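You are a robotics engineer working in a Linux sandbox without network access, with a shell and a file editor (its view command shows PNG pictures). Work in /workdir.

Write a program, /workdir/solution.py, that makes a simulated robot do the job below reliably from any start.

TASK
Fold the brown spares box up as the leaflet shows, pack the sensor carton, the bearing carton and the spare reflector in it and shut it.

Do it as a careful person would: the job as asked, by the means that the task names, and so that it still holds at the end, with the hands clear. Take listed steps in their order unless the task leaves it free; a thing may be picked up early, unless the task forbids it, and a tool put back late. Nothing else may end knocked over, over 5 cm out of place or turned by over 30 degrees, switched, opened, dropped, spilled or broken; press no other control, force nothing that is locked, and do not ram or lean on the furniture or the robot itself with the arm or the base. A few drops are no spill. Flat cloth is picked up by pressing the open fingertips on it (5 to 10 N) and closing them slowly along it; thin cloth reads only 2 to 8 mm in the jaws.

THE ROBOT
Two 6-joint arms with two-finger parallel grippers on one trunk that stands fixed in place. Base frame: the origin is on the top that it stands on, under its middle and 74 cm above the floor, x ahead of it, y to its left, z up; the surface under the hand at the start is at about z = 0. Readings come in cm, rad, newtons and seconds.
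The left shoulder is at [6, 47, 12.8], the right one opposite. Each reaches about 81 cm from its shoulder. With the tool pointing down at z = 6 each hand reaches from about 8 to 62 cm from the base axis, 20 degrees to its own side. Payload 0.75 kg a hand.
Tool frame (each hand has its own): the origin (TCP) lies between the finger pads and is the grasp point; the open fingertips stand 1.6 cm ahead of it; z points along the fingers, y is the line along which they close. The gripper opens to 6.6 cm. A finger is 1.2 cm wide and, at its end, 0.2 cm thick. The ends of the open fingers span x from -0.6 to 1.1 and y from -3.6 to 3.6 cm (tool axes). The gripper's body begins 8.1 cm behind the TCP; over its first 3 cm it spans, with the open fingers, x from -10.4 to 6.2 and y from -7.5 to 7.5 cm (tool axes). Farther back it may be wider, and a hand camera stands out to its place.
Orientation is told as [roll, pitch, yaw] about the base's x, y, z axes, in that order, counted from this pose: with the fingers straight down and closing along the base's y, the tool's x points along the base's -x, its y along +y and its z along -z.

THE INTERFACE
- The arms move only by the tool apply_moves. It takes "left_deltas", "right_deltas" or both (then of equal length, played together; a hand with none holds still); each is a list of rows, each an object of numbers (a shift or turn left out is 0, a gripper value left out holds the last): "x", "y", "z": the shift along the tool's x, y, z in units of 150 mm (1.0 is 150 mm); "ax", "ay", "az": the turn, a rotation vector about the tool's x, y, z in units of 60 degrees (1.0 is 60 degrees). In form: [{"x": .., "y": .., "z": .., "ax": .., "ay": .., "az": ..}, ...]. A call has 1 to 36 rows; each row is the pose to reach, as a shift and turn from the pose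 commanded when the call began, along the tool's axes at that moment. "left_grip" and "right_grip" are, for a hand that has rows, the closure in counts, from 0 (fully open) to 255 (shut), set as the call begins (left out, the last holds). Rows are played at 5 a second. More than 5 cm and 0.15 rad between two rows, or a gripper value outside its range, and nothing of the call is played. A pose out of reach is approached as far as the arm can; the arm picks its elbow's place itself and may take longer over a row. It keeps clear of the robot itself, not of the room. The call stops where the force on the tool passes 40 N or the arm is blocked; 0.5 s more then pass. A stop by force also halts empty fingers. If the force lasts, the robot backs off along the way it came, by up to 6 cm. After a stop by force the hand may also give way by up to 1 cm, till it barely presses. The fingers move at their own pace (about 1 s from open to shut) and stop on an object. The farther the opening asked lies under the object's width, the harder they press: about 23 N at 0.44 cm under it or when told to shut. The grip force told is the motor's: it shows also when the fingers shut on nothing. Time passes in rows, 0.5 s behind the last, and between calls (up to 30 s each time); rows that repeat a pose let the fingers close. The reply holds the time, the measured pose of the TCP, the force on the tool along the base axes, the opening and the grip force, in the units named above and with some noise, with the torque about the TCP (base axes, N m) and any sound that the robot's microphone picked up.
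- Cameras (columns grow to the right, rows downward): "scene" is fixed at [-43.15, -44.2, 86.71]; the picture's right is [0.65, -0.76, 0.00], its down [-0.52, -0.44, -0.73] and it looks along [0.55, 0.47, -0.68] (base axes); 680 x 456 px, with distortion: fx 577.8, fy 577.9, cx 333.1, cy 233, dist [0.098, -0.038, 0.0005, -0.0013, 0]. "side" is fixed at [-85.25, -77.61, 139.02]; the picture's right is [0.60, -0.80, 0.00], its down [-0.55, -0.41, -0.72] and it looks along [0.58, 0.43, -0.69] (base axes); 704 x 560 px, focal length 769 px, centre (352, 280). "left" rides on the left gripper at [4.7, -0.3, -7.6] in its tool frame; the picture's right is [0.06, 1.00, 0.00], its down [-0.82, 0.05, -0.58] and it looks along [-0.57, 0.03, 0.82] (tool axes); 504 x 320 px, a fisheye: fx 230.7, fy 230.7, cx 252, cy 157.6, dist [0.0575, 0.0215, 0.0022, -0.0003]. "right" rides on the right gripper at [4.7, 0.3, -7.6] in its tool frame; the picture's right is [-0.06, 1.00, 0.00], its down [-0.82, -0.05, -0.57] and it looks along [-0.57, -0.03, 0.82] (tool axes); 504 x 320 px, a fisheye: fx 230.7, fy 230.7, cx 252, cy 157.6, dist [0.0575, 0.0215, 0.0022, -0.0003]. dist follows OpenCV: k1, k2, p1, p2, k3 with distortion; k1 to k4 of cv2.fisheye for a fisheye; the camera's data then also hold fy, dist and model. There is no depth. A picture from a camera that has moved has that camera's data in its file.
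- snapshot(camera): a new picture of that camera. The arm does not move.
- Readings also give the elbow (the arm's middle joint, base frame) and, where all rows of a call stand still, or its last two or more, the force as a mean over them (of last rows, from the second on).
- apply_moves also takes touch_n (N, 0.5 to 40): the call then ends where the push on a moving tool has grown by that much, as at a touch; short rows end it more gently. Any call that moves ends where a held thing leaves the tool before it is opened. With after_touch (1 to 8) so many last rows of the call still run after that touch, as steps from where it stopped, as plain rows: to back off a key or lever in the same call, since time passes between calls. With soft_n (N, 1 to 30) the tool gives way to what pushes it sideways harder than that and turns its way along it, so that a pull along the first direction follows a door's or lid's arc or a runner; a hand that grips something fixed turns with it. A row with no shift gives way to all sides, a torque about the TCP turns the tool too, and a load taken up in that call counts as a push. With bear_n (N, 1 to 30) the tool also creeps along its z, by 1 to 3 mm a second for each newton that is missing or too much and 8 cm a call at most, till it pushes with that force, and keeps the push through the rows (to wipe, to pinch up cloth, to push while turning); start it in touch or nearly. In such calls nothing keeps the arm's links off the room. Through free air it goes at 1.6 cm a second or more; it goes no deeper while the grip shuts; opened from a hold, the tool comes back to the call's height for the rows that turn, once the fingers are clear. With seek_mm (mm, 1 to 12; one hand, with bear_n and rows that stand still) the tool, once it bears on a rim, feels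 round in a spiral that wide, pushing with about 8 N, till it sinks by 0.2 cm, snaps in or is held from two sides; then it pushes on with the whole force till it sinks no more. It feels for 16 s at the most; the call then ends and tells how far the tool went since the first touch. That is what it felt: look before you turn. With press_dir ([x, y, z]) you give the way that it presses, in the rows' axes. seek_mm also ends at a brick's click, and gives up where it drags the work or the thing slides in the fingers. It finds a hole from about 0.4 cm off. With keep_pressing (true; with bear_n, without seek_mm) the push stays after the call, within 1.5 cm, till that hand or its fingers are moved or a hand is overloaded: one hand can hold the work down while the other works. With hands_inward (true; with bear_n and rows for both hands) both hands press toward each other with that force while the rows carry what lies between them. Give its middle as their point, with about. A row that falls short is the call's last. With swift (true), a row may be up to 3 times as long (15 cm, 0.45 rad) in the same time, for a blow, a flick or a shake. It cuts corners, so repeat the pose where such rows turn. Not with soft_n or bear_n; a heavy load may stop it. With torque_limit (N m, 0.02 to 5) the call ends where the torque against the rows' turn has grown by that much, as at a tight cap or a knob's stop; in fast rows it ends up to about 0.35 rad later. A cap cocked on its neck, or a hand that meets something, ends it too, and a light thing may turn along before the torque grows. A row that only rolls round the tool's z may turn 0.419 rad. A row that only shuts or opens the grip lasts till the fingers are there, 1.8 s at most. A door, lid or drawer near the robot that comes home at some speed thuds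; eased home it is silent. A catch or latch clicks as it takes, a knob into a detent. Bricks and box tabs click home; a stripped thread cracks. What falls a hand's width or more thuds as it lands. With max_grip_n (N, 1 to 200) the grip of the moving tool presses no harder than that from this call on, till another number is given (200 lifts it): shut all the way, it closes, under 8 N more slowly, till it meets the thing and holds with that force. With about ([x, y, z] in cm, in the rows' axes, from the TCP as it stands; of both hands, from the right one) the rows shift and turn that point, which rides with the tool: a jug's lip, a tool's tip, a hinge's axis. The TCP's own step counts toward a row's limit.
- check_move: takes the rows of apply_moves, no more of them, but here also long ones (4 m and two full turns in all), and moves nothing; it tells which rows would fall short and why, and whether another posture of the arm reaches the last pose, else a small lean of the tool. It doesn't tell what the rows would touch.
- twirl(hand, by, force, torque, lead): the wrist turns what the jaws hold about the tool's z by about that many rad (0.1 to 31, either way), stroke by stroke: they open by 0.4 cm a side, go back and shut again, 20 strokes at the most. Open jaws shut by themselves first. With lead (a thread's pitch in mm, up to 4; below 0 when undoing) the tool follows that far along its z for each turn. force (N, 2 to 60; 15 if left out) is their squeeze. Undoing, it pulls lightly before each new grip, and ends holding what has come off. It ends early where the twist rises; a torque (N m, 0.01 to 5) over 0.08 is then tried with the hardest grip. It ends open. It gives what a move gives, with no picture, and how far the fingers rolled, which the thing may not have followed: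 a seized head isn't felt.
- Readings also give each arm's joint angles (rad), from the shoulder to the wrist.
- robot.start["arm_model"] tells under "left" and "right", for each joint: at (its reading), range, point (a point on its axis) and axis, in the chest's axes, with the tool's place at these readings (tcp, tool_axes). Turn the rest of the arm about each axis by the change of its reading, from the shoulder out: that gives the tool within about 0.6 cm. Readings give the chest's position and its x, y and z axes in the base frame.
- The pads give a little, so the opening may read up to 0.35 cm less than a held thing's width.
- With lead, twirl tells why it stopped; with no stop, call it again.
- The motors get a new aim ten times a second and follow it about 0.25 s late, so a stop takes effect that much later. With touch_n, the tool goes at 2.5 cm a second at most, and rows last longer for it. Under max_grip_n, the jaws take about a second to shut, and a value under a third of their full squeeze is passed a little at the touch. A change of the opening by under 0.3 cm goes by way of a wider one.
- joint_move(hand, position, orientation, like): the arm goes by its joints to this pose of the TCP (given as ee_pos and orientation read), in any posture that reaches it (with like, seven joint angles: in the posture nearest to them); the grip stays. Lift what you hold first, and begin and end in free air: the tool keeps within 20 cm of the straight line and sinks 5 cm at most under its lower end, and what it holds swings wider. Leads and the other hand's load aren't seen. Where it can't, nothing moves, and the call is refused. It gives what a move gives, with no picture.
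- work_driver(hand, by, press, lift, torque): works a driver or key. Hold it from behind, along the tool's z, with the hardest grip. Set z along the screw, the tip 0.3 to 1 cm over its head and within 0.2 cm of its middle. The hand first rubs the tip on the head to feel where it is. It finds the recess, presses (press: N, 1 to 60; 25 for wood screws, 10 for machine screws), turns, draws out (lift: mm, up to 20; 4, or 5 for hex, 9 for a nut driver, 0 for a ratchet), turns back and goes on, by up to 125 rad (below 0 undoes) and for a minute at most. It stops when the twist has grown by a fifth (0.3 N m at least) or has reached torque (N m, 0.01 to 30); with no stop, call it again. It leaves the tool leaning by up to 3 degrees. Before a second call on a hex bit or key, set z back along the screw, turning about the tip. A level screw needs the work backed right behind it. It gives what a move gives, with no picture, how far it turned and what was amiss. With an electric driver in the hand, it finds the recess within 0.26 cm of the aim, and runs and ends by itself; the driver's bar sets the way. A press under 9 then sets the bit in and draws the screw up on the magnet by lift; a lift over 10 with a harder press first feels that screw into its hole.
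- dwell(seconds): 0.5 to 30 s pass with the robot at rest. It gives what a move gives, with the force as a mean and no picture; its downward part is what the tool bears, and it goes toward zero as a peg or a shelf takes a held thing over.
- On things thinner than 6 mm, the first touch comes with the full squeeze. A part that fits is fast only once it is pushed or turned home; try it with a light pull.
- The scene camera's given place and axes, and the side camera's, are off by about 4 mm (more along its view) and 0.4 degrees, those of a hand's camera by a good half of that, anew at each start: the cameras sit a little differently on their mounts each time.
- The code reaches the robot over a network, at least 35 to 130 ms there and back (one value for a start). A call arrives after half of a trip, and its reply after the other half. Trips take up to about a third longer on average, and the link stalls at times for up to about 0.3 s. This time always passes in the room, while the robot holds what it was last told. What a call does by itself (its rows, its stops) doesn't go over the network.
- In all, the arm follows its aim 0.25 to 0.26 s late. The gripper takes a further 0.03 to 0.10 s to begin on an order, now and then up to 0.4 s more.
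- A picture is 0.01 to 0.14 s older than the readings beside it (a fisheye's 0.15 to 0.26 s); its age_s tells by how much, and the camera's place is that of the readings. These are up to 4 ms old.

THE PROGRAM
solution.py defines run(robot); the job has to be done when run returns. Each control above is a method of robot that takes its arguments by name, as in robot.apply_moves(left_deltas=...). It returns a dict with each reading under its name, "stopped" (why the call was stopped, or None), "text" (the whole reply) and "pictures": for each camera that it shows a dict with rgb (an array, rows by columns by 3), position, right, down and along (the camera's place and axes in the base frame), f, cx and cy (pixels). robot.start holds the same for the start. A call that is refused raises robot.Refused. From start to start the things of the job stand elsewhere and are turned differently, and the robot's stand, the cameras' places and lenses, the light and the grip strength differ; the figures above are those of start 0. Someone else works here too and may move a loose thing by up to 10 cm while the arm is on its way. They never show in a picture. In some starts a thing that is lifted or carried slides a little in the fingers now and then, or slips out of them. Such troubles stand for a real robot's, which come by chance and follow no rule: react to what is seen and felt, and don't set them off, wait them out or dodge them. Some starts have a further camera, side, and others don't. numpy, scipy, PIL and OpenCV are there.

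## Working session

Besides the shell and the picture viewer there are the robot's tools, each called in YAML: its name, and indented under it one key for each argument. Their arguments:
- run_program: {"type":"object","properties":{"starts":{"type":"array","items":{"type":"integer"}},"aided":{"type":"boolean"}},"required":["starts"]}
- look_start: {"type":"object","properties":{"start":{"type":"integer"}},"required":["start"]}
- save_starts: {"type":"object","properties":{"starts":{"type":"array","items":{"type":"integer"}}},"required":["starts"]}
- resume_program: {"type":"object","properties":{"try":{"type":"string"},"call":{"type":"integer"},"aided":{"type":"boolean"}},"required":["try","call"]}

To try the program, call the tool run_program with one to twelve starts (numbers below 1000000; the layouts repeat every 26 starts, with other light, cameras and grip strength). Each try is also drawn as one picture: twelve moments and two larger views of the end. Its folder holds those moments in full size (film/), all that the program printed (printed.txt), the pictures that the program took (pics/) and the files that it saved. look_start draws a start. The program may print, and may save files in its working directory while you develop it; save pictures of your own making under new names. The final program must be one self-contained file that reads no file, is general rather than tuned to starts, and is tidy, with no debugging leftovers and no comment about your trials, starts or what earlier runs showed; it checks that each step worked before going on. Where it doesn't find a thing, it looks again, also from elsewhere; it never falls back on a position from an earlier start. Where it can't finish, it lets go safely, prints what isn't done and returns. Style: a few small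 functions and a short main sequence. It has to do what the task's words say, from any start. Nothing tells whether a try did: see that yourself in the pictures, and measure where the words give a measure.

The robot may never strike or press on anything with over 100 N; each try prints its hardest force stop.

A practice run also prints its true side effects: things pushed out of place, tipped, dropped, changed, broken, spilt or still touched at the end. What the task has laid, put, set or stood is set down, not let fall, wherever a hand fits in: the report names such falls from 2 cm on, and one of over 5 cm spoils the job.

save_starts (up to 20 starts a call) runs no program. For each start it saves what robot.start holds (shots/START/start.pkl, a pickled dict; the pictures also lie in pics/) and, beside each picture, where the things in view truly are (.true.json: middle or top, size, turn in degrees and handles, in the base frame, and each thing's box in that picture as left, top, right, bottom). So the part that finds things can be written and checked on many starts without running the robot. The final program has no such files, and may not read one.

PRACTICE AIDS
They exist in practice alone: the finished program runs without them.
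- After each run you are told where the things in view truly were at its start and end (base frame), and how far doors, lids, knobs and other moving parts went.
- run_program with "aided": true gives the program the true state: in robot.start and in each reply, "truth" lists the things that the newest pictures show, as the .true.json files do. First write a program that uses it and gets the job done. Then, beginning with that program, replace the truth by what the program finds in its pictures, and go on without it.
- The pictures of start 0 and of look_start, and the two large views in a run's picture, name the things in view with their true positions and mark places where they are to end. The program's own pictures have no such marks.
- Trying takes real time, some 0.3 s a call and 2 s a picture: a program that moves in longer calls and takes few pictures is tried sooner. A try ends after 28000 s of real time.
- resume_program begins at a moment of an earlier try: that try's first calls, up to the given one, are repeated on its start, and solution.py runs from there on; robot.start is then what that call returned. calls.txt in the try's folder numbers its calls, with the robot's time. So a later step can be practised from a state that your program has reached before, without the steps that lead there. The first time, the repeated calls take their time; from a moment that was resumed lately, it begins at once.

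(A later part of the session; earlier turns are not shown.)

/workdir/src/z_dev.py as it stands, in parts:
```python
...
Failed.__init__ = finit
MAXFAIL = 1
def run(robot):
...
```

resume_program:
  try: "063_start3"
  call: 448
  aided: true

```text
start 3: the program ran to its end; ended at 998 s after 25 calls; force stops 1, the hardest at 43 N; side effects: spare bearing is still touched; bearing carton was let fall 4 cm into its place; picture: runs/064_start3/film.png
truly, at the start (base frame, cm): brown spares box middle [12.8, -22.0, 0.2], turned 171.0 degrees; sensor carton middle [13.1, 16.1, 1.5], turned 176.0 degrees; brown spares box inside top [12.8, -22.1, 0.3], turned 171.0 degrees; bearing carton middle [14.1, 24.0, 1.4], turned 176.0 degrees; spare reflector middle [15.1, 31.9, 1.3], turned 169.0 degrees; brown spares box left front ear middle [25.4, -13.0, 0.2], turned to -0.0 degrees (shut 90.0, open 0.0); brown spares box inner wall middle [15.2, -6.1, 0.2], turned to 0.0 degrees (shut 90.0, open 0.0); orange wiper middle [35.2, 35.7, 1.9], its own corners [[25.3, 33.6, 2.6], [26.5, 41.3, 0.1], [45.1, 45.6, 0.1], [32.3, 31.2, 1.0]], 28% lying open; brown spares box wall top middle [14.8, -8.8, 0.2], turned to -0.0 degrees (shut 90.0, open 0.0); brown spares box front wall middle [14.4, -11.5, 0.2], turned to -0.0 degrees (shut 90.0, open 0.0); blue t-shirt middle [57.2, 37.6, 4.6], its own corners (two of the hem, then the upper outer ends) [[47.3, 41.9, 0.2], [50.5, 40.0, 0.1], [47.5, 33.6, 3.1], [47.5, 35.1, 0.4]], the middle of its top edge [63.0, 35.4, 7.9], 13% lying open; leaflet middle [48.3, -19.1, 13.3], turned -86.0 degrees; spares tray middle [14.1, 24.0, 0.7], turned 173.0 degrees; brown spares box left side middle [23.8, -23.6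, 0.2], turned to 0.0 degrees (shut 90.0, open 0.0); brown spares box right front ear middle [3.5, -9.7, 0.2], turned to -0.0 degrees (shut 90.0, open 0.0); brown spares box right side middle [1.9, -20.3, 0.2], turned to 0.0 degrees (shut 90.0, open 0.0)
truly, at the end (base frame, cm): brown spares box middle [19.0, -6.9, 0.2], turned 180.0 degrees; sensor carton middle [15.4, -4.8, 1.4], turned -179.0 degrees; brown spares box inside top [19.0, -7.1, 0.3], turned 180.0 degrees; bearing carton middle [14.6, 24.2, 1.4], turned -178.0 degrees; spare reflector middle [15.5, 28.9, 1.3], turned 171.0 degrees; spares tray middle [14.5, 20.6, 0.7], turned 173.0 degrees; brown spares box lid flap middle [19.0, -33.8, 8.9], turned to 76.3 degrees (shut 90.0, open 0.0); orange wiper middle [35.2, 35.7, 1.9], its own corners [[25.3, 33.6, 2.6], [26.5, 41.3, 0.1], [45.1, 45.6, 0.1], [32.3, 31.2, 1.0]], 28% lying open; brown spares box lid middle [19.0, -26.8, 4.4], turned to -1.2 degrees (shut 90.0, open 0.0); brown spares box left lid wing middle [27.4, -26.5, 6.2], turned to 82.7 degrees (shut 90.0, open 0.0); brown spares box right lid wing middle [10.6, -26.5, 6.2], turned to 84.1 degrees (shut 90.0, open 0.0); brown spares box back wall middle [19.0, -17.3, 1.0], turned to 20.7 degrees (shut 90.0, open 0.0); brown spares box front wall middle [19.0, 1.3, 2.6], turned to 89.5 degrees (shut 90.0, open 0.0); brown spares box wall top middle [19.0, 0.9, 5.0], turned to 79.8 degrees (shut 90.0, open 0.0); brown spares box left back ear middle [25.0, -14.9, 2.6], turned to 87.8 degrees (shut 90.0, open 0.0); brown spares box right back ear middle [13.0, -14.8, 2.6], turned to 88.7 degrees (shut 90.0, open 0.0)
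truly, parts that move: brown spares box left front ear turns from 90 (shut) to 0 (open) degrees: -0 at the start, -0 to -0 on the way, -0 at the end; brown spares box inner wall turns from 90 (shut) to 0 (open) degrees: 0 at the start, 0 to 99.2 on the way, 99.2 at the end; brown spares box wall top turns from 90 (shut) to 0 (open) degrees: -0 at the start, -0 to 79.8 on the way, 79.8 at the end; brown spares box front wall turns from 90 (shut) to 0 (open) degrees: -0 at the start, -0 to 89.5 on the way, 89.5 at the end; brown spares box left side turns from 90 (shut) to 0 (open) degrees: 0 at the start, 0 to 88.7 on the way, 88.7 at the end; brown spares box right front ear turns from 90 (shut) to 0 (open) degrees: -0 at the start, -0 to 89.6 on the way, 89.6 at the end; brown spares box right side turns from 90 (shut) to 0 (open) degrees: 0 at the start, 0 to 88.7 on the way, 88.7 at the end; brown spares box left back ear turns from 90 (shut) to 0 (open) degrees: 87.8 at the start, 87.8 to 87.8 on the way, 87.8 at the end
```

```bash
cd /workdir; ./C 064_start3 448 490; sed -n '425,450p' runs/064_start3/calls.txt | cut -c1-150; echo; sed -n '425,450p' runs/063_start3/calls.txt | cut -c1-60 | head -8
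```

```text
  449 view:540 r -0.1,-25.2,22.8 e-0.1,-0.2,-0.2 F0,2,1 w6.60/0 box 19.0,-6.9,0.0 sen(15.4,-4.8,1.4,-179.0,0) bea(14.0,25.4,1.4,-178.0,0) spa(15.0,30.0,1.3,171.0,0)
  450 view:541 r -0.1,-25.2,22.8 e-0.1,-0.2,-0.2 F1,2,1 w6.60/0
V 452 ok 360 0.99 [19.2 -7.1  0.6] [ 0.2 -0.2  0.6]
S 453 scene spa [ 14.8  29.6 172. ] err [-0.2 -0.4] 1
  454 view:540 l -5.2,26.3,11.8 e-7.2,26.5,-0.2 F-1,2,0 w6.60/0
  455 view:540 l -8.4,46.2,12.4 e-2.3,9.2,2.4 F-0,-0,1 w6.60/0
!! 455 view:540 left hand out of reach, approached as far as the arm can: row 9 (row 9: the arm would meet the robot's body; short by 2.1 cm and 0
!! FAILED 455 a move fell short ['view:540', 'over:194', 'go:179', 'move:506']
  456 let_go:1114 l -8.4,46.2,13.1 e-0.0,-0.0,0.1 F-0,-1,-1 w6.60/0
  457 let_go:1114 l -8.4,46.2,13.1 e-0.0,-0.0,0.1 F-1,-0,-2 w6.60/0
  458 let_go:1114 l -8.6,46.6,19.0 e-0.1,0.0,0.0 F0,1,-1 w6.60/0
  459 park:198 l 13.2,52.0,22.2 e-0.0,0.1,0.2 F-2,-0,-1 w6.60/0
  460 let_go:1114 r -0.1,-25.3,23.6 e0.0,-0.1,0.1 F-0,-1,-2 w6.60/0
  461 let_go:1114 r -0.1,-25.3,23.6 e0.1,-0.0,0.2 F-0,1,-1 w6.60/0
  462 let_go:1114 r 0.1,-25.3,29.3 e0.2,-0.0,-0.1 F-1,-1,-2 w6.60/0
  463 park:198 r 7.2,-32.8,24.1 e-0.2,0.2,0.1 F1,0,1 w6.60/0
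  464 view:540 r 0.1,-25.1,23.1 e0.1,-0.1,0.1 F2,0,2 w6.60/0
  465 view:541 r 0.1,-25.1,23.1 e0.1,-0.1,0.1 F0,1,1 w6.60/0
V 467 ok 364 0.99 [19.3 -7.1  0.4] [ 0.3 -0.2  0.4]
S 468 scene spa [ 14.8  29.6 172. ] err [-0.2 -0.4] 1
  469 view:540 l -6.0,37.0,10.0 e0.1,0.0,0.0 F2,0,1 w6.60/0
  470 view:541 l -6.0,37.0,9.9 e0.1,0.0,-0.0 F0,1,1 w6.60/0
S 471 left spa [ 15.2  29.6 172. ] err [ 0.2 -0.4] 1
  472 pack:1037 l -3.7,36.7,4.0 e0.0,-0.1,0.0 F1,0,1 w6.21/0
  473 pack:1038 l -3.1,35.6,2.6 e0.6,-1.2,1.5 F0,2,6 w6.18/0 bea(14.6,24.2,1.4,-178.0,0) spa(15.5,28.9,1.3,171.0,0)
!! 473 pack:1038 stopped in row 4 (left hand): the force on the tool passed its limit at 43 N (the readings are from after the stop); the commanded
## CUT
425 939.1 s apply_moves
426 942.4 s apply_moves
427 943.4 s dwell
428 943.5 s snapshot
429 945.0 s apply_moves
430 946.4 s apply_moves
431 949.2 s apply_moves
432 951.7 s apply_moves
433 952.7 s apply_moves
434 953.8 s dwell
435 953.9 s snapshot
436 954.0 s snapshot
437 954.3 s snapshot
438 955.2 s apply_moves
439 957.0 s apply_moves
440 957.8 s apply_moves
441 958.6 s apply_moves
442 959.4 s apply_moves
443 961.4 s apply_moves
444 963.2 s apply_moves
445 964.2 s apply_moves
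446 965.2 s apply_moves
447 966.3 s dwell
448 966.3 s snapshot
449 967.4 s apply_moves
450 968.4 s dwell

425 939.1 s apply_moves
426 942.4 s apply_moves
427 943.4 s dwell
428 943.5 s snapshot
429 945.0 s apply_moves
430 946.4 s apply_moves
431 949.2 s apply_moves
432 955.0 s apply_moves
```

View /workdir/runs/064_start3/film.png

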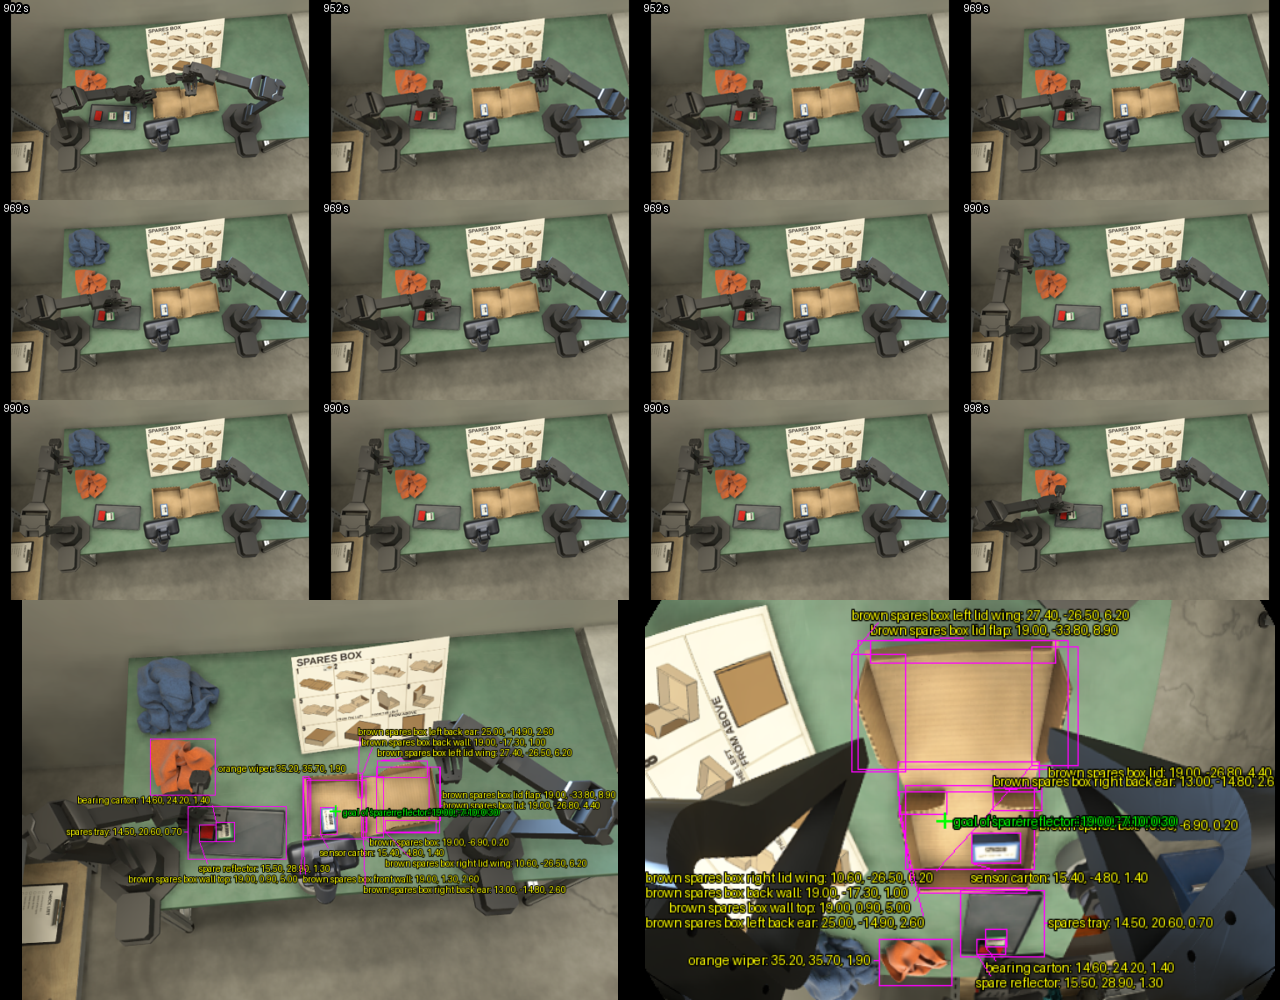

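```bash
cd /workdir; sed -i 's/^MAXFAIL = 1/MAXFAIL = 3/' src/z_dev.py; ./mk 24 061_start3 19
```

```text
resume at call 389
```

resume_program:
  try: "061_start3"
  call: 389
  aided: true

```text
start 3: the program ran to its end; ended at 1084 s after 126 calls; force stops 0; side effects: none; picture: runs/065_start3/film.png
truly, at the start (base frame, cm): brown spares box middle [12.8, -22.0, 0.2], turned 171.0 degrees; sensor carton middle [13.1, 16.1, 1.5], turned 176.0 degrees; brown spares box inside top [12.8, -22.1, 0.3], turned 171.0 degrees; bearing carton middle [14.1, 24.0, 1.4], turned 176.0 degrees; spare reflector middle [15.1, 31.9, 1.3], turned 169.0 degrees; brown spares box left front ear middle [25.4, -13.0, 0.2], turned to -0.0 degrees (shut 90.0, open 0.0); brown spares box inner wall middle [15.2, -6.1, 0.2], turned to 0.0 degrees (shut 90.0, open 0.0); orange wiper middle [35.2, 35.7, 1.9], its own corners [[25.3, 33.6, 2.6], [26.5, 41.3, 0.1], [45.1, 45.6, 0.1], [32.3, 31.2, 1.0]], 28% lying open; brown spares box wall top middle [14.8, -8.8, 0.2], turned to -0.0 degrees (shut 90.0, open 0.0); brown spares box front wall middle [14.4, -11.5, 0.2], turned to -0.0 degrees (shut 90.0, open 0.0); blue t-shirt middle [57.2, 37.6, 4.6], its own corners (two of the hem, then the upper outer ends) [[47.3, 41.9, 0.2], [50.5, 40.0, 0.1], [47.5, 33.6, 3.1], [47.5, 35.1, 0.4]], the middle of its top edge [63.0, 35.4, 7.9], 13% lying open; leaflet middle [48.3, -19.1, 13.3], turned -86.0 degrees; spares tray middle [14.1, 24.0, 0.7], turned 173.0 degrees; brown spares box left side middle [23.8, -23.6, 0.2], turned to 0.0 degrees (shut 90.0, open 0.0); brown spares box right front ear middle [3.5, -9.7, 0.2], turned to -0.0 degrees (shut 90.0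, open 0.0); brown spares box right side middle [1.9, -20.3, 0.2], turned to 0.0 degrees (shut 90.0, open 0.0)
truly, at the end (base frame, cm): brown spares box middle [19.0, -6.8, 0.2], turned 180.0 degrees; sensor carton middle [15.4, -4.3, 1.4], turned -179.0 degrees; brown spares box inside top [19.0, -7.0, 0.3], turned 180.0 degrees; bearing carton middle [23.4, -7.5, 1.3], turned -179.0 degrees; spare reflector middle [15.5, -10.2, 1.2], turned -180.0 degrees; orange wiper middle [35.2, 35.7, 1.9], its own corners [[25.3, 33.6, 2.6], [26.5, 41.3, 0.1], [45.1, 45.6, 0.1], [32.3, 31.2, 1.0]], 28% lying open; blue t-shirt middle [57.2, 37.6, 4.6], its own corners (two of the hem, then the upper outer ends) [[47.3, 41.9, 0.2], [50.5, 40.0, 0.1], [47.5, 33.6, 3.1], [47.5, 35.1, 0.4]], the middle of its top edge [63.0, 35.4, 7.9], 13% lying open; leaflet middle [48.3, -19.1, 13.3], turned -86.0 degrees; brown spares box left back ear middle [25.0, -14.7, 2.6], turned to 89.6 degrees (shut 90.0, open 0.0); brown spares box back wall middle [19.0, -15.0, 2.6], turned to 89.5 degrees (shut 90.0, open 0.0); spares tray middle [14.1, 24.0, 0.7], turned 173.0 degrees; brown spares box right back ear middle [13.0, -14.7, 2.6], turned to 89.6 degrees (shut 90.0, open 0.0); brown spares box lid middle [19.0, -7.4, 4.6], turned to 92.9 degrees (shut 90.0, open 0.0); brown spares box left lid wing middle [27.3, -7.2, 2.8], turned to 87.8 degrees (shut 90.0, open 0.0); brown spares box left side middle [27.7, -6.9, 2.6], turned to 89.5 degrees (shut 90.0, open 0.0); brown spares box right lid wing middle [10.8, -7.1, 2.8], turned to 87.8 degrees (shut 90.0, open 0.0)
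truly, parts that move: brown spares box left front ear turns from 90 (shut) to 0 (open) degrees: -0 at the start, -0 to -0 on the way, -0 at the end; brown spares box inner wall turns from 90 (shut) to 0 (open) degrees: 0 at the start, 0 to 99.2 on the way, 99 at the end; brown spares box wall top turns from 90 (shut) to 0 (open) degrees: -0 at the start, -0 to 80 on the way, 80 at the end; brown spares box front wall turns from 90 (shut) to 0 (open) degrees: -0 at the start, -0 to 90.5 on the way, 89.5 at the end; brown spares box left side turns from 90 (shut) to 0 (open) degrees: 0 at the start, 0 to 89.5 on the way, 89.5 at the end; brown spares box right front ear turns from 90 (shut) to 0 (open) degrees: -0 at the start, -0 to 90.8 on the way, 89.6 at the end; brown spares box right side turns from 90 (shut) to 0 (open) degrees: 0 at the start, 0 to 89.5 on the way, 89.5 at the end; brown spares box left back ear turns from 90 (shut) to 0 (open) degrees: 87.8 at the start, 87.8 to 90.9 on the way, 89.6 at the end
```

```bash
cd /workdir; cp -r src dev/src_065; ./L 065_start3 '^(#|!!)'; ./C 065_start3 486 520
```

```text
== 065_start3
# 19 389 pack [Spare(width=4.0, sl 22:34:06
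# 20 420 pack [Spare(width=4.6, sl 22:34:52
# 21 450 pack [Spare(width=4.0, sl 22:35:34
# 22 480 shut_lid [] 22:36:15
# 23 513 clear_hands [] 22:37:56
# 24 515 <lambda> [] 22:38:01
  488 shut_lid:1075 r -0.1,-29.3,4.8 e-0.1,-0.1,0.1 F-0,0,1 w0.00/26
  489 shut_lid:1076 r -0.0,-9.0,14.7 e-0.0,-0.2,-0.1 F0,0,1 w0.00/25 LID=8 BW=85 FL=81
  490 shut_lid:1076 r -0.2,-9.0,12.9 e-0.2,-0.1,-0.0 F-0,-0,1 w0.00/25
  491 shut_lid:1078 r 0.1,-2.1,9.4 e0.1,-0.4,-0.3 F0,-3,2 w0.00/25 W+=86 BE+=90 LID=54 BW=90 W-=86
  492 shut_lid:1079 l 0.0,11.0,7.9 e0.0,0.0,-0.1 F-0,-4,-0 w0.00/24
  493 shut_lid:1080 r 0.1,-1.2,7.8 e0.1,-0.4,-0.3 F0,-3,3 w0.00/25 LID=68
  494 view:540 l 0.2,11.1,12.0 e0.2,0.1,-0.0 F-0,1,-1 w0.00/23
  495 view:540 l 0.2,20.2,11.9 e0.2,0.2,-0.1 F1,-2,-0 w6.57/0
  496 view:541 l 0.2,20.2,11.9 e0.2,0.2,-0.1 F2,-3,0 w6.57/0
V 498 ok 155 1.0 [19.3 -7.1  0.6] [ 0.2 -0.2  0.6]
  499 shut_lid:1084 l 0.0,10.4,7.7 e0.0,-0.1,-0.1 F-0,2,-0 w0.00/26
  500 shut_lid:1085 r -0.2,-1.3,7.2 e-0.2,-0.2,-0.3 F0,0,4 w0.00/25 LID=73
  501 shut_lid:1086 l 0.2,7.0,7.0 e0.2,0.1,-0.1 F-1,4,1 w0.00/26 LID=75 FL=101
  502 shut_lid:1087 r -0.1,-1.2,6.3 e-0.1,-0.4,-0.1 F-2,-6,10 w0.00/25 LID=82 BW=89 FL=103
  503 shut_lid:1088 l -0.1,9.9,7.9 e-0.1,-0.1,-0.1 F1,-3,-0 w0.00/25 LID=84 FL=94
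  504 shut_lid:1089 r -0.1,-1.0,5.0 e-0.1,-0.3,-0.1 F0,-1,5 w0.00/25 LID=92 BW=91 FL=88 BE-=91
  505 shut_lid:1090 r -0.1,-1.0,5.0 e-0.1,-0.3,-0.2 F-0,-2,9 w0.00/25
  506 shut_lid:1091 r -0.1,-1.8,6.8 e-0.1,-0.3,-0.1 F1,1,-1 w0.00/25
  507 park:198 l -0.0,9.9,20.1 e-0.0,-0.1,0.1 F-0,1,-1 w0.00/26
  508 park:198 l 13.2,51.8,22.0 e-0.0,-0.2,-0.0 F-1,-0,-1 w0.00/26
  509 view:540 r 0.1,-1.8,15.1 e0.1,-0.2,0.1 F-0,-1,-1 w0.00/25
  510 view:540 r 0.1,-3.1,15.0 e0.1,-0.1,0.0 F-1,-2,-0 w6.57/0
  511 view:541 r 0.1,-3.1,15.1 e0.1,-0.1,0.1 F-0,-2,-0 w6.57/0
V 513 ok 203 1.0 [19.4 -7.   0.2] [ 0.4 -0.2  0.2] LID=89/93
# 23 513 clear_hands [] 22:37:56
  514 park:198 r 0.1,-3.3,19.9 e0.1,-0.1,-0.1 F0,-1,-2 w6.57/0
  515 park:198 r 7.5,-33.1,23.9 e-0.0,-0.1,-0.1 F2,0,0 w6.57/0
# 24 515 <lambda> [] 22:38:01
```

View /workdir/runs/065_start3/film.png

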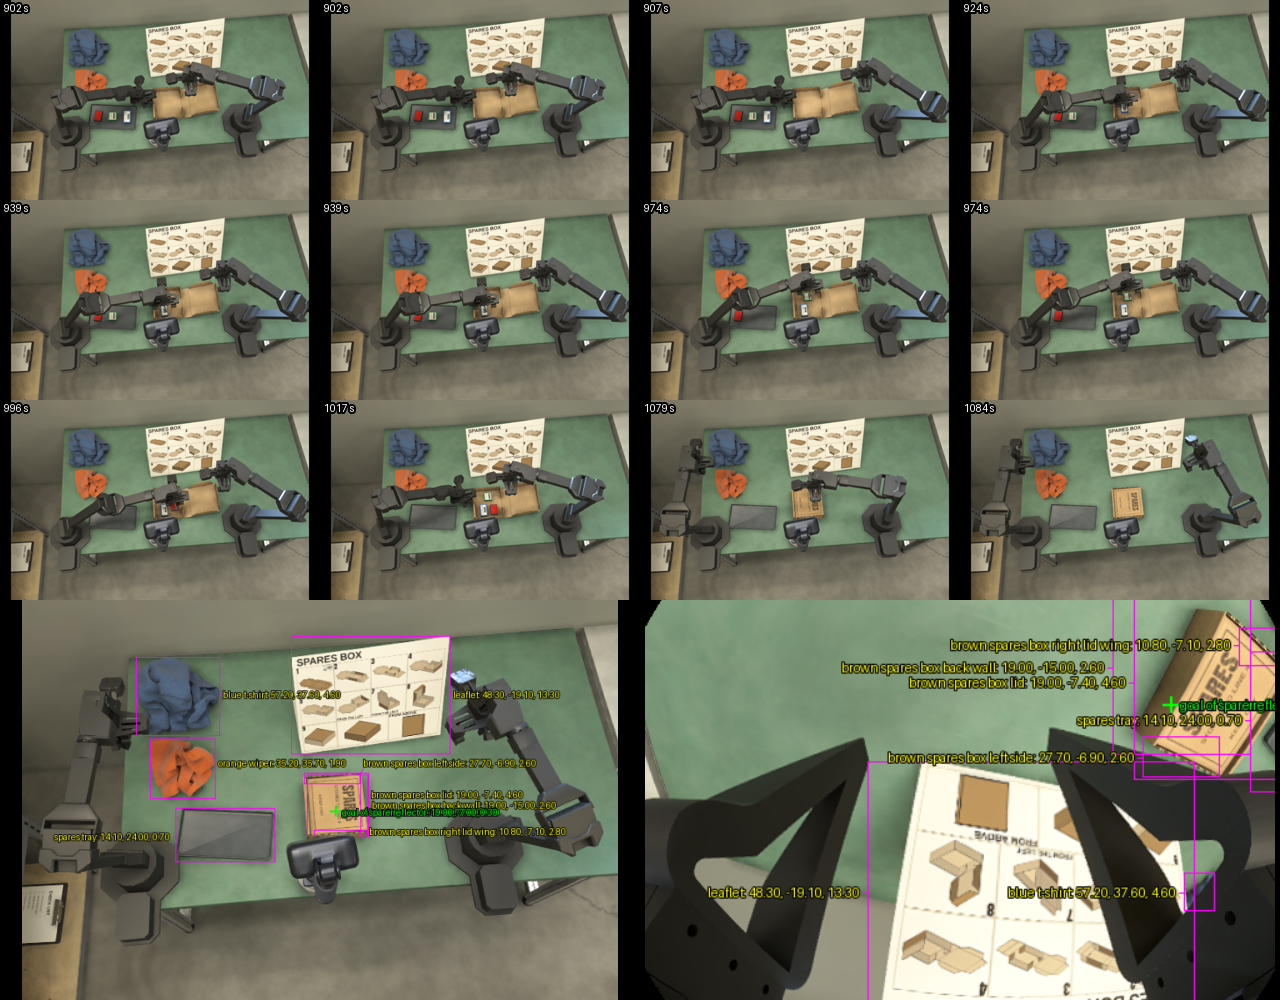

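```bash
cd /workdir; ./mk 99
```

```text
(no output)
```

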